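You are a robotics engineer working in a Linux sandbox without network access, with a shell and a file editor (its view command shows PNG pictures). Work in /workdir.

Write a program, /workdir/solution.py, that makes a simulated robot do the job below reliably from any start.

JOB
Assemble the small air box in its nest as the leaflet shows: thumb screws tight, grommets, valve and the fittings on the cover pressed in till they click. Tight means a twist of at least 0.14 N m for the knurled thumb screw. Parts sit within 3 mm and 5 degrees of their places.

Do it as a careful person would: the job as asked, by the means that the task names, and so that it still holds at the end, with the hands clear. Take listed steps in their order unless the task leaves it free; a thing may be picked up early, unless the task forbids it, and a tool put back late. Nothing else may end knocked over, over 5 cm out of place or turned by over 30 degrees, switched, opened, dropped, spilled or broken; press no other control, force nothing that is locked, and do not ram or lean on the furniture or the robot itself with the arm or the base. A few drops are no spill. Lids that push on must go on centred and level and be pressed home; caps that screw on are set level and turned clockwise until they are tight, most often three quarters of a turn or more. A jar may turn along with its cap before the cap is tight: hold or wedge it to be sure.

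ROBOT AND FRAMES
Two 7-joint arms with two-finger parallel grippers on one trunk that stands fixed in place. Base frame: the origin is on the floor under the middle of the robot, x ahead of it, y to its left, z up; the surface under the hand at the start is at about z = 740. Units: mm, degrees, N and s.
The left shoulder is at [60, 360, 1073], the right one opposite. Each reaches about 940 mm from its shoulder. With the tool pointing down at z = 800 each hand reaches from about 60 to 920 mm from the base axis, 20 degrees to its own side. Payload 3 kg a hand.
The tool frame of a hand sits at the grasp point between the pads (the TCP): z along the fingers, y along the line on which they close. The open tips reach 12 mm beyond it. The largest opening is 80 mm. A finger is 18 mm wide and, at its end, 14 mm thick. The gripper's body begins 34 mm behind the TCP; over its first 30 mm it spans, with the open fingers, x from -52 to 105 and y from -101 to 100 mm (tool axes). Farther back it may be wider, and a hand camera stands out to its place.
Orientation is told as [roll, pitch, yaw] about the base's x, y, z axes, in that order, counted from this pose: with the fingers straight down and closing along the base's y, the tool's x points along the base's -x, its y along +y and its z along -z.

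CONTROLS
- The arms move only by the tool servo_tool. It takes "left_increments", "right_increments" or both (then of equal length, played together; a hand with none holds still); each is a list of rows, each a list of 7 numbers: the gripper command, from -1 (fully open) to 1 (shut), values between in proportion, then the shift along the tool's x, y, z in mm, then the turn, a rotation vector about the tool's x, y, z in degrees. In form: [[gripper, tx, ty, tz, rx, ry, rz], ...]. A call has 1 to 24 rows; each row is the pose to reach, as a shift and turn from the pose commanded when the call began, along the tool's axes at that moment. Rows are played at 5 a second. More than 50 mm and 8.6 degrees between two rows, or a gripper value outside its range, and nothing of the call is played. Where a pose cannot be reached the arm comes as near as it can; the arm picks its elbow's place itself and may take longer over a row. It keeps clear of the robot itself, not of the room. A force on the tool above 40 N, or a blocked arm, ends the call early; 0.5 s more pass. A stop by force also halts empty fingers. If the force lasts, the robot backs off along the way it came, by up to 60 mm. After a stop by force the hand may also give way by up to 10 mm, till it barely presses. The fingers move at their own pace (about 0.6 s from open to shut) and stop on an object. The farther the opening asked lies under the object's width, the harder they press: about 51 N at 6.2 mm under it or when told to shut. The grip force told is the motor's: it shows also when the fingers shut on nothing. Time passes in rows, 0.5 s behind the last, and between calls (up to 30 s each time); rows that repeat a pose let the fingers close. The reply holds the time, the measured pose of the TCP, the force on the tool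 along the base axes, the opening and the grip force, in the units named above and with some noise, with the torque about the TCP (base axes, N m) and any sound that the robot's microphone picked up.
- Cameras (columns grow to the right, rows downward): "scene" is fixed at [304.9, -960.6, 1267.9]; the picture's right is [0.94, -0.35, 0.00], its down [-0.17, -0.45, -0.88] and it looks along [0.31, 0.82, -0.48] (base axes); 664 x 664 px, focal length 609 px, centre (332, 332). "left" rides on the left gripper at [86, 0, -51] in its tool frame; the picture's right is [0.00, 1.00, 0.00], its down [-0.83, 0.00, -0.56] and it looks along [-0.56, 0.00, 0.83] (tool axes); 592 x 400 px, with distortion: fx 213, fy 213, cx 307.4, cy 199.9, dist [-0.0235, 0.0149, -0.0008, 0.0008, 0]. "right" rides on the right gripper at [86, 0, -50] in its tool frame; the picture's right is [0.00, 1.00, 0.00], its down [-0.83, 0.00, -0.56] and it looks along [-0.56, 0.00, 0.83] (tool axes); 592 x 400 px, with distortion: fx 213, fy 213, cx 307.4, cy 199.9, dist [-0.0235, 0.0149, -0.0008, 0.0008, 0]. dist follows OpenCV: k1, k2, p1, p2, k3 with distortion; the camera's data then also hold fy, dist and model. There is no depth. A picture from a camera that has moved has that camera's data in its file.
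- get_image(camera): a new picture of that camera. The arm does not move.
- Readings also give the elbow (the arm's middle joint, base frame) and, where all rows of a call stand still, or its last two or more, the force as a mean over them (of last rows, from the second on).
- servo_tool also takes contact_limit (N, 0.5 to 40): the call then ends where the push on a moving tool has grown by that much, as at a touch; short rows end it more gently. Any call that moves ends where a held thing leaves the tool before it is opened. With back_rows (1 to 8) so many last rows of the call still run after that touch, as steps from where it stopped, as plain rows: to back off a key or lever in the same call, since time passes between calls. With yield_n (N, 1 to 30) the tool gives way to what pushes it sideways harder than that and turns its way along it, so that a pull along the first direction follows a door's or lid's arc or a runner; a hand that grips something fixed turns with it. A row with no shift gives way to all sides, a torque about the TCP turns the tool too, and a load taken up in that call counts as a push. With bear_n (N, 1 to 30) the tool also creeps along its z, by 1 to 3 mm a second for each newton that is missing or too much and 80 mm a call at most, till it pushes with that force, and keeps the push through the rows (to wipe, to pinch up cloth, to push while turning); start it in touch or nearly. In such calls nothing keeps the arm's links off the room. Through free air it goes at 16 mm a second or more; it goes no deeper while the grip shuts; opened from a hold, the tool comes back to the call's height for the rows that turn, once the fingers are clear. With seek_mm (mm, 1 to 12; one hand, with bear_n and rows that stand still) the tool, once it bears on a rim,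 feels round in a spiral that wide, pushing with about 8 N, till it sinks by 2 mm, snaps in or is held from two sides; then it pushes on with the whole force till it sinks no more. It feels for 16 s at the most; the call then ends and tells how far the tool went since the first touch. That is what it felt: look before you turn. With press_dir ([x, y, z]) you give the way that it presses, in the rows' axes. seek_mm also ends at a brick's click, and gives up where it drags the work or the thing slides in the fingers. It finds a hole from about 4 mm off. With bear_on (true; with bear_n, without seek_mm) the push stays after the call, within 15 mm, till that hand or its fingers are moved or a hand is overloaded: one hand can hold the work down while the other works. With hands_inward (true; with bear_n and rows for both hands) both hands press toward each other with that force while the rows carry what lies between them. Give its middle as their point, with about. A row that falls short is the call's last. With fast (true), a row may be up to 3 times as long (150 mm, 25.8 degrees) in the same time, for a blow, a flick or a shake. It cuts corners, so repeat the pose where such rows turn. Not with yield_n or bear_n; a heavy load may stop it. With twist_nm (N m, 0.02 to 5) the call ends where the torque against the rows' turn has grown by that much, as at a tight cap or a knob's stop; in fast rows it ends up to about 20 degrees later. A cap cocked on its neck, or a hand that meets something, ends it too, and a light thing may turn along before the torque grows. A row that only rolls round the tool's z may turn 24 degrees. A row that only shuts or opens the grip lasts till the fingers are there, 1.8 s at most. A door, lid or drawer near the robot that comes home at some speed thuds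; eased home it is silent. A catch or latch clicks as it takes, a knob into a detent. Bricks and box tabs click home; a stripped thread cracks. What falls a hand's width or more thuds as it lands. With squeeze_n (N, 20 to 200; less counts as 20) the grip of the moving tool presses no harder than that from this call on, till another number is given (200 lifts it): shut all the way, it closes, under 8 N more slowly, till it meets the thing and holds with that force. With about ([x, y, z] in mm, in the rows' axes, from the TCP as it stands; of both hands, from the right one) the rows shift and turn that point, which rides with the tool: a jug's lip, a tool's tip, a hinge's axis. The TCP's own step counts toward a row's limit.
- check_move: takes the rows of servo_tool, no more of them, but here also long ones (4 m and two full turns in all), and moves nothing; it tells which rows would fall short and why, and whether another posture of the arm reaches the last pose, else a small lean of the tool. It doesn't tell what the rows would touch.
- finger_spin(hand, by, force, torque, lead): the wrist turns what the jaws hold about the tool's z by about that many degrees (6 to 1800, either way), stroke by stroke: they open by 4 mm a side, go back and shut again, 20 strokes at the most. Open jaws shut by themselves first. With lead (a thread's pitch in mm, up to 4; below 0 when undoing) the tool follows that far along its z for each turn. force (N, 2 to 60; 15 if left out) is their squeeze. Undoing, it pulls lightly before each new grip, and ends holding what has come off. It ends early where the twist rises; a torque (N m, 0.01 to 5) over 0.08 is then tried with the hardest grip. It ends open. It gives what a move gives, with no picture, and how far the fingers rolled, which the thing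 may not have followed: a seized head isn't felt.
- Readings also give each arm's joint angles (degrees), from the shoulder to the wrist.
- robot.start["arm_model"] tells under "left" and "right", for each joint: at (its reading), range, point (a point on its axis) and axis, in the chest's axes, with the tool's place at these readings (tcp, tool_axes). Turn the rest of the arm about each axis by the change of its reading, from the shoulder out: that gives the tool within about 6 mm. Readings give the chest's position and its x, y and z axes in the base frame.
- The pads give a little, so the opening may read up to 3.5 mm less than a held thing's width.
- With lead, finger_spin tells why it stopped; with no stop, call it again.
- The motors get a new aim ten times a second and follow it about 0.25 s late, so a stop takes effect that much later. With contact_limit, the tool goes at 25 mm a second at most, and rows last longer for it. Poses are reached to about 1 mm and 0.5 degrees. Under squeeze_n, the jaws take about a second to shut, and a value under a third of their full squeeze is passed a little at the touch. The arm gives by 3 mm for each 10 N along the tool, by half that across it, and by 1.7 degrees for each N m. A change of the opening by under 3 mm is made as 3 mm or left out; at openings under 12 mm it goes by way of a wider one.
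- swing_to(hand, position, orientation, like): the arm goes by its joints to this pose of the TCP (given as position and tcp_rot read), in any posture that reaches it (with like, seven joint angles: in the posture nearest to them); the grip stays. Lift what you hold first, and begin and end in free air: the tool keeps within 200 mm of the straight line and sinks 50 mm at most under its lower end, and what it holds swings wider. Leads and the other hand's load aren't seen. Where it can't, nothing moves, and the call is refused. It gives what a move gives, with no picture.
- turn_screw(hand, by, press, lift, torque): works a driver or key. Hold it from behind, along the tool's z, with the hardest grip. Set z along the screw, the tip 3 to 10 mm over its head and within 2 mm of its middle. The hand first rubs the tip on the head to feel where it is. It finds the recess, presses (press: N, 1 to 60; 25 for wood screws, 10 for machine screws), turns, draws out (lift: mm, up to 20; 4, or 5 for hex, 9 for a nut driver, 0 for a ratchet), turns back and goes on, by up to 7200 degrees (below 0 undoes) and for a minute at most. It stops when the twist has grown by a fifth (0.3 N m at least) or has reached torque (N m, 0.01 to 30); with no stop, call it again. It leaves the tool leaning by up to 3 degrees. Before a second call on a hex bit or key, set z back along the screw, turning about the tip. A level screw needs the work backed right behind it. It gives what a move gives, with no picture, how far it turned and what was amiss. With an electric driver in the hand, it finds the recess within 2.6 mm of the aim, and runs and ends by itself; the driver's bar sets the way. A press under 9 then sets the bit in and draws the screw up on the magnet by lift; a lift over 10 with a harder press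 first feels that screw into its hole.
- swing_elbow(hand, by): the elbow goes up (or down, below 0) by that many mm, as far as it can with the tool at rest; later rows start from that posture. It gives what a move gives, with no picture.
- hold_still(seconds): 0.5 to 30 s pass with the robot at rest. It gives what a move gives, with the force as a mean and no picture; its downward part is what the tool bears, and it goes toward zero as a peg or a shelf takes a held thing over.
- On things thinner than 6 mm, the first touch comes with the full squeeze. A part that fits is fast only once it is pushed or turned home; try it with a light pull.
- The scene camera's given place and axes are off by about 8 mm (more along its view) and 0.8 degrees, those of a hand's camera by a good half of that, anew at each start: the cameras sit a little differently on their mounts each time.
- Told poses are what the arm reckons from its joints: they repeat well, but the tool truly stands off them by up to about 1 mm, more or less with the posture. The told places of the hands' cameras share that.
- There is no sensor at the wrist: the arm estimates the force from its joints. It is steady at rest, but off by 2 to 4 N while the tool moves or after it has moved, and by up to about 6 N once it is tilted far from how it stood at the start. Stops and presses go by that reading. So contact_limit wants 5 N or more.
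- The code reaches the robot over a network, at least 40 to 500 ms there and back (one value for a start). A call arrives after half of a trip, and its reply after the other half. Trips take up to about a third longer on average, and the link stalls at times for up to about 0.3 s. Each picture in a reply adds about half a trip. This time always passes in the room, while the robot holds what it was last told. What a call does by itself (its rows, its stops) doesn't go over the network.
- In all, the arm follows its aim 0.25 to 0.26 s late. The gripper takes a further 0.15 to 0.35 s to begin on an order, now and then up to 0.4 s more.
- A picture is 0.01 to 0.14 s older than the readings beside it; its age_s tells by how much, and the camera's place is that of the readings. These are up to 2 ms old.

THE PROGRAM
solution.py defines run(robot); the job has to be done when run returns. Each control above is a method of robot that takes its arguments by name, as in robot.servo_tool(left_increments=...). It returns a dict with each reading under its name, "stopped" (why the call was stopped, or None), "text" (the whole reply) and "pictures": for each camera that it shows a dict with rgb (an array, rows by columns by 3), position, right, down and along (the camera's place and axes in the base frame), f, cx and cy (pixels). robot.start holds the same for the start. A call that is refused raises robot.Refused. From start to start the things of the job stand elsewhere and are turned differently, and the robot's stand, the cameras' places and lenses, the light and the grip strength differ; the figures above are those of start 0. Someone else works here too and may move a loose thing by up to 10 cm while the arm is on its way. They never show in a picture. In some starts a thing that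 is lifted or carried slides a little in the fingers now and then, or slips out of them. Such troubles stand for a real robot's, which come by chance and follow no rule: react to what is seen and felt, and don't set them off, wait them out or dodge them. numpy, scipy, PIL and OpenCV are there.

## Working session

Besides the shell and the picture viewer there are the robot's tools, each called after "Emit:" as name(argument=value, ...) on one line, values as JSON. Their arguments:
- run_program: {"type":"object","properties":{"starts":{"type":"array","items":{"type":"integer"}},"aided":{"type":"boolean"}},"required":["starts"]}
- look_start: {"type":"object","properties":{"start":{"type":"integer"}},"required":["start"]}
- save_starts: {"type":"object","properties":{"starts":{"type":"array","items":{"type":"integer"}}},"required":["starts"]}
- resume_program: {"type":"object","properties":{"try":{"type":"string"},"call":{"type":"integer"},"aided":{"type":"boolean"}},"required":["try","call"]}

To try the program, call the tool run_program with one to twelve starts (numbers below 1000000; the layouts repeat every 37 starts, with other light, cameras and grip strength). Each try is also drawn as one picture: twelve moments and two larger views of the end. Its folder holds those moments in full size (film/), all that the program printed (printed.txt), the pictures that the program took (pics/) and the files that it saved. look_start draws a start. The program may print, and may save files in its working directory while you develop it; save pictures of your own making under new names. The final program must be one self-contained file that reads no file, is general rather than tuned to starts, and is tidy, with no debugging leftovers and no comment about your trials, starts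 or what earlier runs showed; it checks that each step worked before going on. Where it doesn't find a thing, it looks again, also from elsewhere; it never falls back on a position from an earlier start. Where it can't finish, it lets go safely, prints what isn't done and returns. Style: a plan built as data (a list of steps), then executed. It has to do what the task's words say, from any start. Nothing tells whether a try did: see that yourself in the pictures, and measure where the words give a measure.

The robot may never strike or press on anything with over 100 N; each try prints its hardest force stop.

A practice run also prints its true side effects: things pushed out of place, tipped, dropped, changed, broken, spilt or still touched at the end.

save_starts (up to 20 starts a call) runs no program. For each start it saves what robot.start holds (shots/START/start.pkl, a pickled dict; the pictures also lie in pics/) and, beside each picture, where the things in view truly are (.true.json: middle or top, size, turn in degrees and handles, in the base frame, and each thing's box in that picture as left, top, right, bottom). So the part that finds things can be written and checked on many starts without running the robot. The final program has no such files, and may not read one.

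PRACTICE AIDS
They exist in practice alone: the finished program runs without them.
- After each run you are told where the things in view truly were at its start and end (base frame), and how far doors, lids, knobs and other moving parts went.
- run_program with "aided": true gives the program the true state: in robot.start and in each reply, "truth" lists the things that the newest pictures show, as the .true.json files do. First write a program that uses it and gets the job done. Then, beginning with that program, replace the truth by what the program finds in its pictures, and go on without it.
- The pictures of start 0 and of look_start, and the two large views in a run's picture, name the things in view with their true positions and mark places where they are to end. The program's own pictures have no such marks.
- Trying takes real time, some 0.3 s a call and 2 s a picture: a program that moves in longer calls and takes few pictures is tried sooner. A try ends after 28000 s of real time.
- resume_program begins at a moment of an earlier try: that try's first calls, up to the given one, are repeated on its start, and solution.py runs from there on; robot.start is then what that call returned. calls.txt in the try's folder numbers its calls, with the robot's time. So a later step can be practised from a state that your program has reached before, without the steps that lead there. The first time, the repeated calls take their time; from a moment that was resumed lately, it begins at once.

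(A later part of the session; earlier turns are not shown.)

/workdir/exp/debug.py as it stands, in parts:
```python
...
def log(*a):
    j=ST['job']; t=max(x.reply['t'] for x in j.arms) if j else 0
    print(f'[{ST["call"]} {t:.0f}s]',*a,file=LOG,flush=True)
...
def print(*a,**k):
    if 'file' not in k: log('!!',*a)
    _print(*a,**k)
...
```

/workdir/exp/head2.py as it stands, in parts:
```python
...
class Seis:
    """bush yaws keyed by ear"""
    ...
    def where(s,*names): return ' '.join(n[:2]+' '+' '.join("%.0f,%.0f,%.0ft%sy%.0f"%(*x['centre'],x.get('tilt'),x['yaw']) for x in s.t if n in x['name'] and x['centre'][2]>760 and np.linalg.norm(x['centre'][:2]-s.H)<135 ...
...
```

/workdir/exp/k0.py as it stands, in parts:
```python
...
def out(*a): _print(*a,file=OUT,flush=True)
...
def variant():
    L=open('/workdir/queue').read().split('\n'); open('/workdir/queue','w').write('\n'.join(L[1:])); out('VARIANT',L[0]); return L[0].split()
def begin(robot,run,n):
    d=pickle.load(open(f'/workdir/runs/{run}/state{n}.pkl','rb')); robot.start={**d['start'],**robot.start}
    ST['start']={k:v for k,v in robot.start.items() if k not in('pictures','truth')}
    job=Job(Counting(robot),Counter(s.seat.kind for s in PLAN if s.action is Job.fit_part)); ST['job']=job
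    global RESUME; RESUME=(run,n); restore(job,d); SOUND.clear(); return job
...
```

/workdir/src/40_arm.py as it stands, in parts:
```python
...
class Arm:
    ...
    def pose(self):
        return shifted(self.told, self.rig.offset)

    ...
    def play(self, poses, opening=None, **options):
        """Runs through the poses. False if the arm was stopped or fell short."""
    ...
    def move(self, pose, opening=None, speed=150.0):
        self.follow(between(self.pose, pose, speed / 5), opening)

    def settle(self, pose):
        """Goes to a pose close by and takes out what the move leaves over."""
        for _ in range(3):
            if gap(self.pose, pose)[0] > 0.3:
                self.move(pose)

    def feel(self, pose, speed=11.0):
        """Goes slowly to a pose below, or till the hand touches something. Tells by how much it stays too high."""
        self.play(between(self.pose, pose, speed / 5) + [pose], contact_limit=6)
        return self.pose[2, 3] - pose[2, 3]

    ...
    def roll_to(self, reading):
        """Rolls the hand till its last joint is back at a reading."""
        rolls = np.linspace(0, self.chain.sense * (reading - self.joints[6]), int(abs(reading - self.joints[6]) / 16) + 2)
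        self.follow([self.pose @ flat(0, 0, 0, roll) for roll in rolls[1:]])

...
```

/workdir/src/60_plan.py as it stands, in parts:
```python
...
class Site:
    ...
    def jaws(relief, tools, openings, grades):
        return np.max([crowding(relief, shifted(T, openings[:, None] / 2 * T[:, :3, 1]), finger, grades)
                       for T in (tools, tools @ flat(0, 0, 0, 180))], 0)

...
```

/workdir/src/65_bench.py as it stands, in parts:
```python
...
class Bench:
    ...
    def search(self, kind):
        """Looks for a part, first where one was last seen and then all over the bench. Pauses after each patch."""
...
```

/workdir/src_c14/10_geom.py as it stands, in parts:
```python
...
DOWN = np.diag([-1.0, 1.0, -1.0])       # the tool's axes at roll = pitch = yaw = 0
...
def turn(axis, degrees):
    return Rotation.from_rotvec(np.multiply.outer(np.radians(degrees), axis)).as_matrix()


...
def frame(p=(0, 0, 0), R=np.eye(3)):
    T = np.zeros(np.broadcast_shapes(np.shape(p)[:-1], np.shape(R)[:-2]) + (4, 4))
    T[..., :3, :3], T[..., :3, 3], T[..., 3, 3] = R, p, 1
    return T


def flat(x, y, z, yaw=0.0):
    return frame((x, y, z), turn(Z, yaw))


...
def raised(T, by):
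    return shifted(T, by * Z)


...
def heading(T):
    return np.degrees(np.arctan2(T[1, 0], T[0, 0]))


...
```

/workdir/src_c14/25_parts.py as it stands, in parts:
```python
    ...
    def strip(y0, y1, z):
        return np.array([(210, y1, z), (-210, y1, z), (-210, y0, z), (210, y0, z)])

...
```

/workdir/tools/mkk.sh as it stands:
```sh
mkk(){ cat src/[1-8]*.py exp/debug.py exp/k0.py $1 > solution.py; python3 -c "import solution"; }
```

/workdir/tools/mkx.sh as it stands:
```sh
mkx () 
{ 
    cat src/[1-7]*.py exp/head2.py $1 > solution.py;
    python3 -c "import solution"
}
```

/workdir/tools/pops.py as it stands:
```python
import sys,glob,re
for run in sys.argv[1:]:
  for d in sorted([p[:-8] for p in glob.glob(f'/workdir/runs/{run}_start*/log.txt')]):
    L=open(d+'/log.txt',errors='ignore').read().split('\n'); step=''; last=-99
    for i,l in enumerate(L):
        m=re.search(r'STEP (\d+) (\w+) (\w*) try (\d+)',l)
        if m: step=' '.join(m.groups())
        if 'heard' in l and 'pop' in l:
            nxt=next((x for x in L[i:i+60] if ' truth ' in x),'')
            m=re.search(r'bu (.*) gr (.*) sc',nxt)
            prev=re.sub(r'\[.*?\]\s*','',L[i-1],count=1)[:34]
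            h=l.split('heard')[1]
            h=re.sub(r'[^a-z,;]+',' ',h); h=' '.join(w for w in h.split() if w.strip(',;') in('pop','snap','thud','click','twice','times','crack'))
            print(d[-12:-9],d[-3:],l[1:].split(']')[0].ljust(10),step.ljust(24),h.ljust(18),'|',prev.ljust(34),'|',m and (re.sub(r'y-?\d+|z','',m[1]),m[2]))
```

```bash
cd /workdir; cat src/65_bench.py; cat src/28_hand.py | sed -n 1,96p
```

```text
# ------------------------------------------------------------------ the bench

OPTICS = np.array([(0, 1, 0), (-0.83, 0, -0.56), (-0.56, 0, 0.83)])     # a hand camera's right, down and along
SIGHT = turn(Y, -20) @ Z        # the middle of what it sees beyond the fingers
HAND = np.vstack([BODY[::3], finger_points(80)[::9], finger_points(12)[::9]])
HEADROOM = 66                   # an empty hand travels this far over the table at least, clear of anything not yet seen
LOW = 24                        # a load travels this far over the bare table
ROUNDABOUTS = ([], [(-215, -135)], [(215, -135)], [(-215, -135), (150, -135)], [(215, -135), (-150, -135)],
               [(-215, 65)], [(215, 65)], [(0, -150)])      # points by way of which it may go, in the housing's frame
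FIXED = ("housing", "nest", *SCENERY)


def viewpoint(eye, yaw, lean):
    R = turn(Z, yaw) @ turn(Y, lean) @ DOWN
    return frame(eye - R @ CAMERA, R)


class Bench:
    """What is known of the things on the bench, and the means to get about among them and to look at them."""

    def __init__(self, robot, wanted):
        self.wanted, self.heard = wanted, set()
        self.arms = [Arm(robot, side, self.heard) for side in ("left", "right")]
        self.things, self.fitted, self.refuted, self.last_seen = [], {}, [], {}
        self.obscure = set()        # kinds of which the whole bench has shown no clear one

    @property
    def whole(self):
        x, y = self.the("housing").pose[:2, 3]
        return x - 290, x + 380, y - 590, y + 500

    def around(self, point, reach):
        """The part of the table within reach of a point."""
        x, y = self.the("housing").pose[:2, 3]
        return max(point[0] - reach, x - 348), min(point[0] + reach, x + 430), max(point[1] - reach, y - 735), min(point[1] + reach, y + 735)

    def the(self, kind):
        return next(t for t in self.things if t.kind == kind)

    def loose(self, kind=None):
        return [t for t in self.things if t.kind not in FIXED and t not in self.fitted.values() and kind in (None, t.kind)]

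    def missing(self, kind):
        return self.wanted[kind] - sum(t.kind == kind for t in self.things)

    def beside(self, thing):
        return [t for t in self.things if t is not thing and np.linalg.norm(t.middle - thing.middle) < t.shape.radius + thing.shape.radius + 50]

    def relief(self, *without):
        return Relief(t for t in self.things if t not in without)

    def nearer_arm(self, point):
        return self.arms[int(point[1] < self.the("housing").pose[1, 3])]

    def other(self, arm):
        return self.arms[arm is self.arms[0]]

    @staticmethod
    def clear(poses, points, relief):
        lowest = np.min(poses[:, 2, :3] @ points.T, 1) + poses[:, 2, 3]
        return (relief.spare(poses, points, 24) > 12) & (lowest > TABLE + HEADROOM)

    def high_ways(self, arm, goal, points, relief):
        """Ways from over the hand to over a goal at one height, the lowest first."""
        detour = frame((450, (arm.pose[1, 3] + goal[1, 3]) / 2, 0), DOWN)
        for via, height in itertools.product(([], [detour]), np.arange(TABLE + HEADROOM, 1100, 15)):
            corners = [raised(T, max(height - T[2, 3], 0)) for T in (arm.pose, *via, goal)]
            poses = np.array(corners[:1] + [T for pair in itertools.pairwise(corners) for T in arm.chain.sweep(*pair)])
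            if self.clear(poses, points, relief).all():
                yield poses

    def low_ways(self, arm, goal, points, relief):
        """Slow ways that keep close over the bench, those first on which a load has least far to fall."""
        ways = []
        for via in ROUNDABOUTS:
            via = [place(self.the("housing").pose, (*point, 50)) for point in via]
            poses = np.array([arm.pose] + arm.chain.sweep(arm.pose, goal, via, 20))
            over_table, rows = Relief().spare(poses, points, 0), np.arange(len(poses))
            needed = poses[:, 2, 3] + np.maximum(12 - relief.spare(poses, points, 24), LOW - over_table)
            needed[[0, -1]] = np.maximum(needed, poses[:, 2, 3])[[0, -1]]
            lifts = np.max(needed - 14 * abs(rows - rows[:, None]), 1) - poses[:, 2, 3]
            ways.append((np.sum((over_table + lifts) ** 2), shifted(poses, lifts[:, None] * Z)))
        yield from (poses for _, poses in sorted(ways, key=lambda way: way[0]))

    def cross(self, arm, goal, opening):
        """Up, across and down."""
        room = arm, goal, np.vstack([HAND, arm.held.skin[::5]]) if arm.held else HAND, self.relief()
        ways = self.high_ways(*room), self.low_ways(*room)
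        for poses in itertools.chain(*(ways[::-1] if arm.held else ways)):
            up, down = between(arm.pose, poses[0], 30), between(poses[-1], goal, 30)
            if arm.chain.can_follow([arm.pose, *up, *poses, *down]):
                if poses[0, 2, 3] > arm.pose[2, 3] + 0.1:
                    arm.follow(up)
                arm.raise_elbow()
                return arm.follow([*poses[1:], *[poses[-1], *down] * int(poses[-1, 2, 3] > goal[2, 3] + 0.1)], opening)
        raise Setback(f"no way for the {arm.side} hand")

    def go(self, arm, goal, opening=None):
        """Takes the hand to a goal. An arm that is stuck at its limits starts again from home."""
        try:
            self.cross(arm, goal, opening)
        except Setback as setback:
            if isinstance(setback, Lost) or "out of reach" not in arm.trouble and arm.chain.leeway(arm.pose[None])[0] > 3:
                raise
            arm.unwind()
            self.cross(arm, goal, opening)

    def park(self, arm):
        if not arm.parked:
            self.go(arm, arm.home, 80)
            if abs(arm.joints[2]) > 45:
                arm.unwind()

    def travel(self, arm, goal, opening=None):
        """One arm works at a time: the other makes way first. An arm whose shoulder has wound up goes by way of home."""
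        self.park(self.other(arm))
        if abs(arm.joints[2]) > 110 and not arm.held:
            self.park(arm)
        self.go(arm, goal, opening)

    def look_round(self, arm, points, distances, count, relief):
        """So many pictures that show the points well and from different sides."""
        cells = np.unique(np.round((points - points.mean(0))[:, :2] / (0.45 * distances[0])), axis=0, return_inverse=True)[1].ravel()
        aims = np.array([points[cells == k].mean(0) for k in range(cells.max() + 1)])
        R = (turn(Z, np.arange(0, 360, 30))[:, None] @ turn(Y, np.array([-25, -8, 10])) @ DOWN).reshape(-1, 3, 3)
        tools = np.concatenate([frame(aims[:, None] - R @ (CAMERA + d * SIGHT), R).reshape(-1, 4, 4) for d in distances])
        tools = tools[(arm.chain.solve(tools)[1] > 8) & self.clear(tools, HAND, self.relief())]
        postures, points = arm.chain.solve(np.concatenate([tools, [arm.pose]]))[0], points.astype("f4")
        rays = points - (tools[:, None, :3, :3] @ CAMERA + tools[:, None, :3, 3]).astype("f4")
        right, down, along = np.moveaxis(rays @ (tools[:, :3, :3] @ OPTICS.T).astype("f4"), -1, 0)
        shown = (abs(right) < 1.05 * along) & (down > -0.8 * along) & (down < 0.22 * along)
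        for share in (0.03, 0.06, 0.1, 0.15, 0.21, 0.28, 0.4):
            shown &= relief.at(points - share * rays) < points[:, 2] - share * rays[..., 2]
        worth, rays = shown * np.minimum(distances[0] / np.linalg.norm(rays, axis=-1), 1) ** 2, unit(rays)
        gains, chosen = worth / (1 + abs(postures[:-1] - postures[-1]).max(1, keepdims=True) / 500).astype("f4"), []
        while len(chosen) < count and gains.any():
            chosen.append(np.argmax(gains.sum(1)))
            gains *= 1 - worth[chosen[-1]] * (0.3 + 0.7 * np.sum(rays * rays[chosen[-1]], -1).clip(0) ** 6)
            gains[chosen[-1]] = 0
        views, here = [], -1
        while chosen:
            here = min(chosen, key=lambda c: max(gap(arm.pose, tools[c])[0] / 5, *abs(postures[c] - postures[here])))
            chosen.remove(here)
            with contextlib.suppress(Setback):
                self.travel(arm, tools[here], 80)
                views.append(arm.look())
        return views

    def look_over(self, box, distance, count, arms):
        """Pictures of a region, each arm taking the part on its side."""
        relief, points = self.relief(), lattice(box, [8], distance / 6).reshape(-1, 3).astype(float)
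        points = points[Relief(t for t in self.things if t.kind in SCENERY).at(points, 10) == TABLE]
        points[:, 2] += relief.at(points)
        shares = [points[[len(arms) == 1 or self.nearer_arm(p) is arm for p in points]] for arm in arms]
        return [view for arm, share in zip(arms, shares) if len(share)
                for view in self.look_round(arm, share, (distance, 1.3 * distance), round(count * len(share) / len(points)), relief)]

    def survey(self):
        """Finds the nest, corrects the cameras on it, and finds the parts."""
        views = []
        for arm, ys in ((self.arms[1], (-140, 30)), (self.arms[0], (300, 120)), (self.arms[1], (-330, -60))):
            for x, y in ((470, ys[0]), (600, ys[0]), (600, ys[1]), (470, ys[1])):
                self.travel(arm, viewpoint((x, y, TABLE + 220), 0, 15), 80)
                views.append(arm.look())
            station = find_station(views)
            if station[1].score > LIKELY:
                break
        else:
            raise Setback("the housing is not to be seen")
        self.things = station + [Thing("room", SHAPES["room"], station[0].pose)] \
            + [Thing("leaflet", SHAPES["leaflet"], station[0].pose @ flat(x, 230, 0)) for x in (-28, 28)]
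        views += self.look_over(self.whole, 225, 40, self.arms[::-1])
        calibrate(station, views_by(station[1], views))
        self.the("room").pose, leaflet = station[0].pose, find_leaflet(views, station[0].pose)
        if leaflet.score > LIKELY:      # or else all the space in which it may stand is kept clear of
            self.things[3:] = [leaflet]
        self.take_stock(views, self.whole)

    def take_stock(self, views, box, first=None):
        """Forgets the loose things that pictures of a region don't bear out, and looks in them for those that are missing."""
        for thing in self.loose():
            inside = np.all((box[::2] < thing.middle[:2] - 10) & (thing.middle[:2] + 10 < box[1::2]))
            if inside and self.measured(thing, views).score < (LIKELY if thing.kind in LARGE else CLEAR):
                self.forget(thing)
        for kind in (k for k in LARGE if k in self.wanted and self.missing(k)):
            thing = find_large(kind, views, self.things)
            if thing and thing.score > LIKELY:
                self.things.append(thing)
        wanted = {k: self.missing(k) for k in sorted(SMALL, key=lambda k: k != first)}
        self.things += find_small(wanted, views, self.things, box, self.refuted)

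    def measured(self, thing, views):
        """A loose thing as new pictures show it."""
        others = self.beside(thing)
        views = nearest_views(thing, views, 5, others)
        if thing.kind in LARGE:
            return fit(thing, views, others, (9, 6, 4, 3, 2, 1.5))
        relief = self.relief(thing)
        again = judged(fit(thing, views, others), views, others, relief)
        return max(at_rest(again, views, others, relief), best_near(thing.kind, thing.skin.mean(0), views, others, relief),
                   key=lambda t: t.score)

    def forget(self, thing):
        self.things.remove(thing)
        self.last_seen[thing.kind] = thing.middle

    def refute(self, thing):
        self.forget(thing)
        self.refuted.append(thing)

    def examine(self, arm, thing):
        """Has a close look at a loose thing, and at what stands beside it. False if that doesn't bear it out."""
        distances = np.array((150, 190, 240) if thing.shape.radius > 50 else (125, 155, 195, 250))
        seen, views, least = thing, [], LIKELY if thing.kind in self.obscure or thing.kind in LARGE else CLEAR
        for count, farther in ((3, 0), (4, 12)):
            views += self.look_round(arm, seen.skin[::len(seen.skin) // 30], distances + farther, count, self.relief(thing))
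            seen = self.measured(thing, views)
            if not 0.27 < seen.score < 0.46:
                break
        for other in set(self.beside(thing)) & set(self.loose()):
            other.pose = self.sighted(other, views).pose
        if seen.score < least:
            self.refute(thing)
            return False
        thing.pose, thing.score = seen.pose, seen.score
        return True

    def sighted(self, thing, views):
        """A thing whose pose is known well, as the hand sees it from where it is now."""
        seen = fit(thing, views, self.beside(thing), (4, 3, 2, 1.5), NEARLY, thing)
        return seen if seen.score > LIKELY and gap(seen.pose, thing.pose)[0] < 4 else thing

    def search(self, kind):
        """Looks for a part, first where one was last seen and then all over the bench. Pauses after each patch."""
        origin = self.the("housing").middle
        last = self.last_seen.get(kind, origin)
        patches = [origin + (x, y, 0) for x in (-200, 30, 260) for y in range(-520, 521, 260)]
        for middle in [last] * (kind in self.last_seen) + sorted(patches, key=lambda p: np.linalg.norm(p - last)):
            box = self.around(middle, 150)
            self.take_stock(self.look_over(box, 175, 8, [self.nearer_arm(middle)]), box, kind)
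            yield

# ------------------------------------------------------- the hand and its room

CAMERA = np.array([86.2, 0, -50.4])     # in the tool frame
TIP = 12.0                              # how far the fingers reach beyond the TCP


def finger_boxes(opening):
    """The fingers as boxes (low corner, high corner) in the tool frame."""
    return np.array([((-x, y0, z0), (x, y1, z1))
                     for x, inner, outer, z0, z1 in ((9, 0, 14, -6, TIP), (10, 4, 20, -16, -6), (10.5, 8, 27, -34, -16))
                     for y0, y1 in ((opening / 2 + inner, opening / 2 + outer), (-opening / 2 - outer, -opening / 2 - inner))])


def box_points(box, step):
    points = np.stack(np.meshgrid(*(np.linspace(a, b, int(np.ceil((b - a) / step)) + 1) for a, b in zip(*box))), -1)
    return points[np.any((points == box[0]) | (points == box[1]), -1)]


@functools.cache
def finger_points(opening):
    return np.vstack([box_points(box, 3.0 if box[1, 2] == TIP else 5.0) for box in finger_boxes(opening)])


BODY_BOXES = (      # the gripper's body, the camera and the wrist, each with a spacing for its points
    (((-16, -92, -41), (16, 92, -34)), 11), (((-21, -101, -100), (21, 101, -49)), 14),
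    (((-52, -15, -68), (-30, 15, -44)), 12), (((70, -15, -58), (86, 15, -44)), 12), (((86, -15, -78), (99, 15, -53)), 12),
    (((32, -8, -100), (74, 8, -72)), 14), (((-44, -88, -165), (44, 88, -118)), 32), (((-52, -52, -270), (52, 52, -185)), 35))
BODY = np.vstack([box_points(box, step) for box, step in BODY_BOXES])


def fingertips(point, leans):
    """Tool poses, turned every way, that put the shut fingertips on a point: flat, or with an edge where the hand leans."""
    R = (turn(Z, np.arange(0, 360, 15))[:, None] @ turn(Y, np.array(leans)) @ DOWN).reshape(-1, 3, 3)
    return frame(point - TIP * R[:, :, 2] + 9 * np.sign(R[:, 2:, 0].round(2)) * R[:, :, 0], R)


class Relief:
    """The height of the highest thing over each square millimetre of the bench."""

    def __init__(self, things=(), corner=(100, -900), heights=None):
        self.corner = np.array(corner)
        self.heights = np.full((1100, 1900), TABLE, "f4") if heights is None else heights
        self._grown = {0: self.heights}
        for thing in things:
            for piece in thing.shape.solids:
                self.add(piece, thing.pose)

    def near(self, point, things=(), reach=330):
        """The part of the relief around a point, with more things in it."""
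        low = np.maximum(np.round(point[:2] - self.corner).astype(int) - reach, 0)
        return Relief(things, self.corner + low, self.heights[low[0]:, low[1]:][:2 * reach, :2 * reach].copy())

    def add(self, piece, pose):
        corners = place(pose, np.vstack([piece.low, piece.high]))[:, :2] - self.corner
        (i0, j0), (i1, j1) = np.clip([corners.min(0), corners.max(0) + 2], 0, self.heights.shape).astype(int)
        normals = piece.normals @ pose[:3, :3].T
        x, y = np.ogrid[i0:i1, j0:j1]
        top, bottom = np.full((i1 - i0, j1 - j0), np.inf), -np.inf
        for (a, b, c), offset in zip(normals, piece.offsets + normals @ pose[:3, 3]):
            z = (offset - a * (x + self.corner[0]) - b * (y + self.corner[1])) / (c if abs(c) > 1e-6 else 1e-6)
            top, bottom = (np.minimum(top, z), bottom) if c >= -1e-6 else (top, np.maximum(bottom, z))
        self.heights[i0:i1, j0:j1] = np.maximum(self.heights[i0:i1, j0:j1], np.where(top >= bottom, top, TABLE))

    def grown(self, within):
        """The greatest heights within so many mm."""
        if within not in self._grown:
            self._grown[within] = cv2.dilate(self.heights, np.ones((2 * within + 1,) * 2, "u1"))
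        return self._grown[within]

    def at(self, points, within=0):
        i, j = ((points[..., k] - self.corner[k] + 0.5).astype("i4").clip(0, self.heights.shape[k] - 1) for k in (0, 1))
        return self.grown(within)[i, j]

    def spare(self, poses, points, within):
        """For each pose, how far the points that ride on it stay above the relief."""
        spare, points = np.zeros(len(poses)), np.c_[points, np.ones(len(points))].T.astype("f4")
        poses = shifted(poses, -np.r_[self.corner, 0]).astype("f4")
        for first in range(0, len(poses), 100):
            x, y, z = (poses[first:first + 100, k] @ points for k in range(3))
            below = cv2.remap(self.grown(within), y, x, cv2.INTER_NEAREST, borderMode=cv2.BORDER_REPLICATE)
            spare[first:first + 100] = np.min(z - below, 1)
        return spare

    def crowding(self, poses, points, grades):
        """For each pose, the price of the first grade (mm beside, mm below, price) that the points keep."""
        prices, i = np.full(len(poses), np.inf), np.arange(len(poses))
        i = i[self.spare(poses, points[::11], grades[-1][0]) > grades[-1][1]]
        for beside, below, price in reversed(grades):
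            i = i[self.spare(poses[i], points, beside) > below]
            prices[i] = price
        return prices


BODY_GRADES = ((12, 6, 0), (8, 3.5, 0.4), (4, 1.5, 1.5))
FINGER_GRADES = ((4, 1.4, 0), (2, 0.9, 0.5), (1, 0.7, 1.5), (0, 0.3, 4))
```

```bash
cd /workdir; cat > exp/j9.py <<'E'
def run(robot):
    V=variant(); A,R=begin(robot,'054_start165'); A.asked=0; S=Seis(robot,(560,100)); top=A.pose
    A.settle(raised(top,4.5)); A.jaws(60); out('REL',S(),S.where('screw','cover'),A.joints,A.chain.rolls,A.chain.sense)
    head=frame((*(top[:2,3]+(0,0.3)),845.5+12),turn(Z,heading(top@frame(R=DOWN)))@DOWN); A.move(raised(head,12)); A.jaws(0)
    def wind():
        A.roll_to(A.chain.sense*(A.chain.rolls[0]+12))
    for k,mode in enumerate(V):
        wind(); here=frame(head[:3,3],A.pose[:3,:3]); A.settle(raised(here,3 if k==0 else A.pose[2,3]-here[2,3])); t=A.reply['t']; F0=A.force
        A.feel(raised(A.pose,-8)); z=A.pose[2,3]; s=f'{mode} touch z{z:.1f} xy{(A.pose-head)[:2,3]} F{A.force-F0}'
        if mode[0]=='p':
            A.play([raised(A.pose,float(mode[1:]))]*2) if float(mode[1:]) else None; s+=f' F{A.force-F0}'
            A.play([A.pose@flat(0,0,0,a) for a in np.arange(1,14)*23])
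        else: A.play([A.pose@flat(0,0,0,a) for a in np.arange(1,14)*23],bear_n=float(mode[1:]))
        s+=f' | z{A.pose[2,3]:.1f} xy{(A.pose-head)[:2,3]} F{A.force-F0} tz{A.torque[2]} q{A.joints[6]} {A.trouble[:40]}'
        A.move(raised(A.pose,z+4-A.pose[2,3])); out(s,S(),S.where('screw','cover'),f"{A.reply['t']-t:.0f}s")
E
. tools/mkx.sh; mkx exp/j9.py; printf 'p0 p0 p0.8 b5 b3 p0 b5 b7 p0\n' > queue
```

```text
(no output)
```

Emit:
resume_program(try="054_start165", call=855, aided=true)

```text
start 165: the program ran to its end; ended at 1473 s after 73 calls; force stops 0; side effects: none; picture: runs/073_start165/film.png
truly, at the start (base frame, mm): water baffle middle [697.0, -132.0, 753.0], turned 0.0 degrees; support grid middle [775.0, 429.0, 744.0], turned 3.0 degrees; small filter element middle [441.0, 437.0, 758.0], turned 126.0 degrees; small air box cover middle [439.0, -253.0, 769.0], turned -166.0 degrees; brass bush middle [547.0, 276.0, 752.0], turned -63.0 degrees; brass bush middle [867.0, -189.0, 752.0], turned 30.0 degrees; brass bush middle [496.0, -83.0, 752.0], turned 158.0 degrees; flow straightener middle [786.0, -343.0, 753.0], turned 6.0 degrees; mounting grommet middle [672.0, 423.0, 749.0], turned -46.0 degrees; mounting grommet middle [494.0, 273.0, 749.0], turned -73.0 degrees; mounting grommet middle [823.0, -147.0, 749.0], turned -60.0 degrees; knurled thumb screw middle [657.0, 269.0, 748.0], turned 128.0 degrees; knurled thumb screw middle [748.0, 124.0, 765.0], turned -90.0 degrees; knurled thumb screw middle [748.0, 76.0, 765.0], turned -90.0 degrees; knurled thumb screw middle [658.0, 328.0, 748.0], turned 92.0 degrees; drain valve middle [720.0, 356.0, 749.0], turned 14.0 degrees
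truly, at the end (base frame, mm): small air box cover middle [561.0, 100.0, 832.0], turned -90.0 degrees; brass bush middle [526.0, -19.0, 771.0], turned -94.0 degrees; brass bush middle [594.0, -18.0, 771.0], turned 91.0 degrees; brass bush middle [526.0, 218.0, 771.0], turned 24.0 degrees; flow straightener middle [786.0, -343.0, 753.0], turned 6.0 degrees; mounting grommet middle [526.0, 218.0, 766.0], turned -137.0 degrees; mounting grommet middle [594.0, -18.0, 766.0], turned 100.0 degrees; mounting grommet middle [526.0, -18.0, 766.0], turned -31.0 degrees; knurled thumb screw middle [657.0, 269.0, 748.0], turned 128.0 degrees; knurled thumb screw middle [637.0, 30.0, 821.0], turned 79.0 degrees; knurled thumb screw middle [748.0, 76.0, 765.0], turned -90.0 degrees; knurled thumb screw middle [658.0, 328.0, 748.0], turned 92.0 degrees; blanking bung middle [700.0, -332.0, 750.0], turned 153.0 degrees; air temperature sensor middle [736.0, -98.0, 755.0], turned -90.0 degrees; breather elbow middle [597.0, -110.0, 748.0], turned -80.0 degrees; outlet dust cap middle [725.0, -250.0, 767.0], turned -92.0 degrees
```

```bash
cd /workdir; cat runs/073_start165/out.txt | cut -c1-330
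```

```text
VARIANT p0 p0 p0.8 b5 b3 p0 b5 b7 p0
REL [1 0 0] sc 637,29,824t0y150 co 560,99,832t0y-90 [-1.0, 42.4, 35.0, 98.2, -28.4, 50.0, -104.0] [-119.  209.] -1.0
p0 touch z858.0 xy[-0.5  0.3] F[-0.7  0.3  0.4] F[-0.7  0.3  0.4] | z857.9 xy[-0.3 -0.1] F[ 0.  -1.1 -0.4] tz0.14 q-184.5  [0 0 0] sc 637,29,824t0y129 co 560,99,832t0y-90 6s
p0 touch z857.7 xy[0.  0.5] F[ 0.2 -1.1  0.9] F[ 0.2 -1.1  0.9] | z857.7 xy[0.3 0.6] F[ 2.3 -1.1  2.1] tz0.08 q-191.8  [0 0 0] sc 637,29,824t0y111 co 561,99,832t0y-90 6s
p0.8 touch z857.5 xy[0.3 0.2] F[-0.4  0.3  1. ] F[0.5 0.6 0.4] | z858.7 xy[ 0.2 -0.6] F[ 0.4 -1.1  0.6] tz0.15 q-192.3  [0 0 0] sc 637,29,824t0y110 co 561,99,832t0y-90 6s
b5 touch z857.8 xy[0.  0.5] F[-0.8  0.1  0.7] | z856.9 xy[ 0.1 -0.8] F[-0.5  0.2  5.1] tz0.14 q-191.8  [0 0 0] sc 637,30,823t0y-164 co 561,99,832t0y-90 6s
b3 touch z857.0 xy[-0.1  0.2] F[-0.3  0.4  0.7] | z856.6 xy[-0.1 -0.3] F[-0.9  0.5  4.8] tz-0.02 q-193.1  [0 0 0] sc 637,30,823t0y-27 co 561,99,832t0y-90 6s
p0 touch z856.5 xy[-0.3 -0.7] F[-0.6 -0.8  0.3] F[-0.6 -0.8  0.3] | z856.5 xy[ 0.1 -1. ] F[ 0.2 -1.   1.2] tz0.21 q-191.9  [0 0 0] sc 638,30,823t0y-57 co 561,100,832t0y-90 6s
b5 touch z856.7 xy[-1.   0.4] F[0.7 0.7 0.1] | z856.1 xy[-0.4 -0.4] F[ 1.4 -1.3  2.6] tz0.14 q-191.9  [0 0 0] sc 637,30,822t0y32 co 561,100,832t0y-90 7s
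b7 touch z856.0 xy[0.  0.4] F[-0.6  0.9  0.2] | z855.1 xy[ 0.1 -0.9] F[-1.6  0.2  4.4] tz0.11 q-192.3  [0 0 0] sc 638,30,821t0y108 co 561,100,832t0y-90 6s
p0 touch z855.2 xy[ 0.  -0.2] F[0.2 0.4 0.3] F[0.2 0.4 0.3] | z856.0 xy[-0.3  0.1] F[1.3 1.  0.4] tz0.15 q-192.2  [0 0 0] sc 637,30,821t0y79 co 561,100,832t0y-90 5s
```

```bash
cd /workdir; cat > tools/ins.py <<'E'
import sys,glob,re
kind=sys.argv[1]
for run in sys.argv[2:]:
  for d in sorted([p[:-8] for p in glob.glob(f'/workdir/runs/{run}_start*/log.txt')]):
    on=False; s=''; ins=False
    for l in open(d+'/log.txt',errors='ignore'):
        m=re.search(r'STEP (\d+) (\w+) (\w*)',l)
        if m:
            on=m[3]==kind; ins=m[2]=='press'
            if on: s+=' P:' if ins else ' F:'
        if not on: continue
        if l.rstrip().endswith(' insert'): ins=True
        if ' way ' in l and 'None' not in l: s+='('+' '.join(l.split(' way ')[1].split('>')[-1].split()[1:3])+')' if '>' not in l else ''
        if not ins: continue
        if m:=re.search(r'feel (\S+).*touch',l): s+=f' f{m[1]}'
        if m:=re.search(r'bear\((\d+).*?(seek.*)? d\[\s*(\S+)\s+(\S+)\s+(\S+?)\s*\]',l): s+=f" {'S' if m[2] else 'b'}{m[1]}:{m[5]}"
        if 'heard' in l: s+=' *'+l.split('heard')[1].strip()
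        if m:=re.search(r'released at (.*) tilt (\S+)',l): s+=f' R{m[1].replace(" ","",0).split()[-1]}t{m[2]}'; ins=False
        if '!!' in l: s+=' !!'+l.split(':')[-1].strip()[-22:]
    if s: print(d[-12:-9],d[-3:],s[:330])
E
for k in valve bung elbow sensor; do echo == $k; python3 tools/ins.py $k 042 052 054; done
```

```text
== valve
042 117  F:(w16/30 u7y60-u8y-45) f5.8 S20:-1.8 R15.6]t1.2 P: f10.0 *snap b30:-5.9
042 119  F:(the valve) F:(the valve) F:(the valve) F:(the valve) F:(the valve) F:(the valve) F:(the valve) F:(the valve) F:(the valve) F:(the valve)
042 122  F:(w16/30 u7y-135-u8y-45) f6.9 *snap S20:-6.6 R12.1]t0.8 P: f5.1 b30:-0.5 *pop P: P:
042 123  F:(w16/30 u7y-75-u7y-45) *pop f6.2 S20:-6.6 R11.8]t2.2 P: f9.1 *snap b30:-4.9
042 124  F:(w16/30 u8y90-u7y-45) f5.3 S20:-3.2 R]t0.0 P: f11.1 *snap b30:-6.8
052 149  F:(w16/30 d7y-135-d8y135) f6.6 b18:-3. R15.4]t0.3 P: f10.5 b30:-0.8 b15:0.2 b8:-0.1 b15:-0.1 *snap b8:-2.4
052 151  F:(w16/30 u7y-45-u7y-45) f6.7 b18:-2.6 R]t0.1 P: f9.7 *snap b30:-5.8
052 154  F:(w16/30 u8y60-u8y-45) f4.5 b18:-4.2 R12.5]t0.4 P: f5.8 *snap b30:-1.4
052 155  F:(w22/33 d2y90-d2y-177) F:(w16/30 d7y135-d7y135) f6.3 b18:-3.8 R14.4]t0.1 P: f8.7 *snap b30:-4.6
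052 156  F:(w11/25 u0y-21-d0y0)(w11/25 u0y-20-d0y0)(w16/30 u7y-45-u7y-45) f5.9 b18:-2.4 R15.6]t0.2 P: f8.2 *snap b30:-4.2
052 157  F:(w11/19 u0y-80-d0y0)(w11/19 u0y-80-d0y0)(w16/30 u7y-30-u7y-45) f7.2 b18:-2.7 R16.5]t0.2 P: f9.1 *snap b30:-5. P:
054 158  F:(w16/30 u7y-45-u7y-45) f6.5 b18:-4.9 R13.6]t0.3 P: f8.7 *snap b30:-4.5
054 159  F:(w16/30 u8y-135-u8y-45) f5.6 b18:-1.8 R15.8]t0.2 P: f9.3 *snap b30:-4.9
054 160  F:(w16/30 u7y-60-u8y-45) f6.2 b18:-2.5 R15.4]t0.2 P: f8.9 *snap b30:-4.4 P:
054 161  F:(w16/30 u8y90-u8y-45) !! slipped from the hand F:(w16/30 u7y-30-u8y-45) f6.3 b18:-1.5 S18:-1.3 *pop, pop f9.4 b18:-0.9 S18:-0.2 f10.7 b18:-1. S18:0.3 !!e valve does not go in f4.6 R2.6]t0.2 F:(w16/30 u7y-15-u8y-45) f5.0 b18:-1.9 R14.8]t0.2 P: f8.8 *snap b30:-4.9 P:
054 162  F:(w16/30 u7y-90-u8y-45) f5.2 b18:-3.3 R13.6]t0.3 P: f9.0 *snap b30:-4.7
054 164  F:(w16/30 u7y15-u7y-45) f5.7 b18:-2.3 R15.4]t0.2 P: f8.6 *snap b30:-4.3 P:
054 165  F:(w16/30 u7y-75-u7y-45) f5.7 b18:-3.4 R14.4]t0.3 P: f9.0 *snap b30:-4.6 P:
054 166  F:(w16/30 d7y-135-d8y135) f5.8 b18:-2.2 R15.8]t0.4 P: f8.8 *snap b30:-4.4
054 167  F:(w16/30 u7y-75-u8y-45) f5.8 b18:-2.3 R15.1]t0.2 P: f8.9 *snap b30:-4.8
== bung
042 122  F:(w16/30 d23y150-u75y90) f5.2 S20:-2.8 R]t2.0 P: f9.1 *snap b30:-4.7
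052 151  F:(w16/27 u10r9y91-u10r9y-63)(w16/30 d0y-15-d0y150) f7.2 b18:-4.7 R90.3]t0.2 P: f8.3 *snap b30:-4.8
052 154  F:(w16/30 u30y-1-d68y-120) f6.5 b18:-1.6 R93.1]t0.4 P: f9.4 *snap b30:-5.1
052 156  F:(w16/30 u0y-90-d0y-90) f5.2 b18:-1.8 R91.7]t0.2 P: f10.0 *snap b30:-5.1
052 157  F:(w16/30 d8y105-d8y75) f4.6 b18:-1.2 S18:-0.7 f6.0 f15.8 b18:-0.7 S18:-11.7 R]t3.1 P: f9.4 *snap b30:-5.
054 160  F:(w16/30 d8y-90-d8y15) f4.0 b18:-1.8 R90.4]t0.4 P: f9.7 *snap b30:-5.7
054 165  F:(w16/30 d15y90-d15y75) f5.3 b18:-1.8 R]t0.3 P: f9.8 *snap b30:-5.9
054 166  F:(w16/30 d0y30-d0y-165) f5.6 b18:-1.3 S18:-1.6 R90.5]t1.9 P: f9.0 *snap b30:-4.3
== elbow
042 122  F: R14.2]t0.2(w16/30 d0y-2-d0y-90) f1.0 R89.4]t0.1 P: f6.1 *snap b30:-1.2
052 151  F:(w16/30 d8y90-d8y90) f1.0 R]t0.2 P: f6.0 *snap b30:-1.7
052 154  F:(w34/48 u0y-180-d0y180) R89.5]t0.4 P: f6.2 *snap b30:-1.6
052 156  F:(w11/23 d19y2-d25y148) F: F:
052 157  F: f0.9 R13.5]t0.5(w16/30 d0y-3-d0y-90) f6.4 *snap b18:-6.5 R88.5]t0.2 P: f4.6 b30:-0.2
054 160  F: *thud !! slipped from the hand F: F:(w19/32 d4y-163-d4y-43)(w19/33 d1y-59-d1y-59)(w19/33 d0y-61-d0y-31)(w19/33 d1y-111-d1y-111)(w19/33 u2y-47-u2y-47)(w19/33 d1y-53-d1y-53)
054 165  F:(w34/48 d30y-176-u60y0) f4.1 *snap b18:-1.3 S18:-0.1 f9.7 f19.8 b18:-1.6 S18:7.8 !! slipped from the hand F:(w34/48 u60y-1-d30y-90)
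054 166  F:(w34/48 u0y180-d0y-180) f2.4 R89.9]t0.2 P: f6.3 *snap b30:-1.6
== sensor
042 122  F: F:(w40/54 u53y-91-d38y90) f7.3 S20:-10. R86.9]t2.6 P: f5.5 *snap b30:-1.2
052 151  F:(w18/32 u8y-179-u8y180) R89.6]t0.4 P: f5.2 *snap b30:-1.6
052 154  F:(w40/54 u53y-86-d38y90) f7.9 b18:-0.1 S18:-9.3 R87.5]t1.4 P: f5.5 *snap b30:-1.3
052 157  F:(w40/54 u0y90-d0y90) f9.2 b18:0. S18:-9.8 R]t0.6 P: f5.1 *snap b30:-1.2
054 166  F:
```

```bash
cd /workdir; cp -r src src_c17
grep -n "heard\|CLICKS" src/*.py exp/debug.py tools/*.py | grep -v "^tools/\(pops\|ins\|scr\|sum\|jolt\)" | cut -c1-170; sed -n 1,22p src/10_geom.py; cat tools/ed.py
```

```text
src/40_arm.py:84:CLICKS = {"snap", "click"}
src/40_arm.py:90:    def __init__(self, robot, side, heard):
src/40_arm.py:91:        self.robot, self.side, self.heard = robot, side, heard
src/40_arm.py:116:        self.heard |= {word for word in CLICKS | {"pop"} if word in str(reply.get("heard"))}
src/65_bench.py:23:        self.wanted, self.heard = wanted, set()
src/65_bench.py:24:        self.arms = [Arm(robot, side, self.heard) for side in ("left", "right")]
src/70_job.py:140:        self.heard -= CLICKS
src/70_job.py:404:                if not (self.heard & CLICKS or seat.rest > 3 and seat in self.pressed) or arm.pose[2, 3] - tool[2, 3] > 3:
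src/70_job.py:410:        leeway = 3.5 if seat.rest and self.heard & CLICKS else 2.4
src/70_job.py:411:        self.heard -= CLICKS
src/80_run.py:62:    if "pop" in job.heard and job.faults["pop"] < ATTEMPTS:
src/80_run.py:63:        job.heard.clear()
exp/debug.py:17:            if r.get('heard'): log('     heard',r['heard'])
exp/debug.py:76:    ST['job'].heard|={w for w in CLICKS|{'pop'} if w in str(p.get('heard'))}
exp/debug.py:115:    return dict(things=[(t.kind,t.pose,t.score) for t in j.things],seats=[(SEATS.index(s),ix(t),0) for s,t in j.fitted.items()],mounts=[(a.rig.mount,a.ri
exp/debug.py:118:    j.heard.update(*d['heard']); j.pressed={s.seat for s in j.done if s.action is Job.press}
import contextlib
import copy
import functools
import itertools
from collections import Counter
from dataclasses import dataclass
from types import SimpleNamespace

import cv2
import numpy as np
from scipy import ndimage, sparse
from scipy.spatial import KDTree
from scipy.spatial.transform import Rotation

cv2.setNumThreads(1)

# ------------------------------------------------------------------ geometry

X, Y, Z = np.eye(3)
DOWN = np.diag([-1.0, 1.0, -1.0])       # the tool's axes at roll = pitch = yaw = 0
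TABLE = 740.0

import re
class Ed:
    def __init__(s,p): s.p='/workdir/'+p; s.s=open(s.p).read()
    def __enter__(s): return s
    def __exit__(s,e,*a):
        if not e: open(s.p,'w').write(s.s)
    def sub(s,a,b):
        assert s.s.count(a)==1,(s.s.count(a),a); s.s=s.s.replace(a,b)
    def method(s,name,new):
        m=re.search(r'    def %s\(.*?(?=\n    def |\n    @|\n\n\S|\Z)'%name,s.s,re.S); assert m,name
        s.s=s.s[:m.start()]+new.lstrip('\n')+s.s[m.end():] if new else s.s[:m.start()]+s.s[m.end()+1:]
    def func(s,name,new):
        m=re.search(r'^def %s\(.*?\n(?=\n\n\S|\n?\Z)'%name,s.s,re.S|re.M); assert m,name
        s.s=s.s[:m.start()]+new.lstrip('\n')+s.s[m.end():] if new else s.s[:m.start()]+s.s[m.end()+2:]
```

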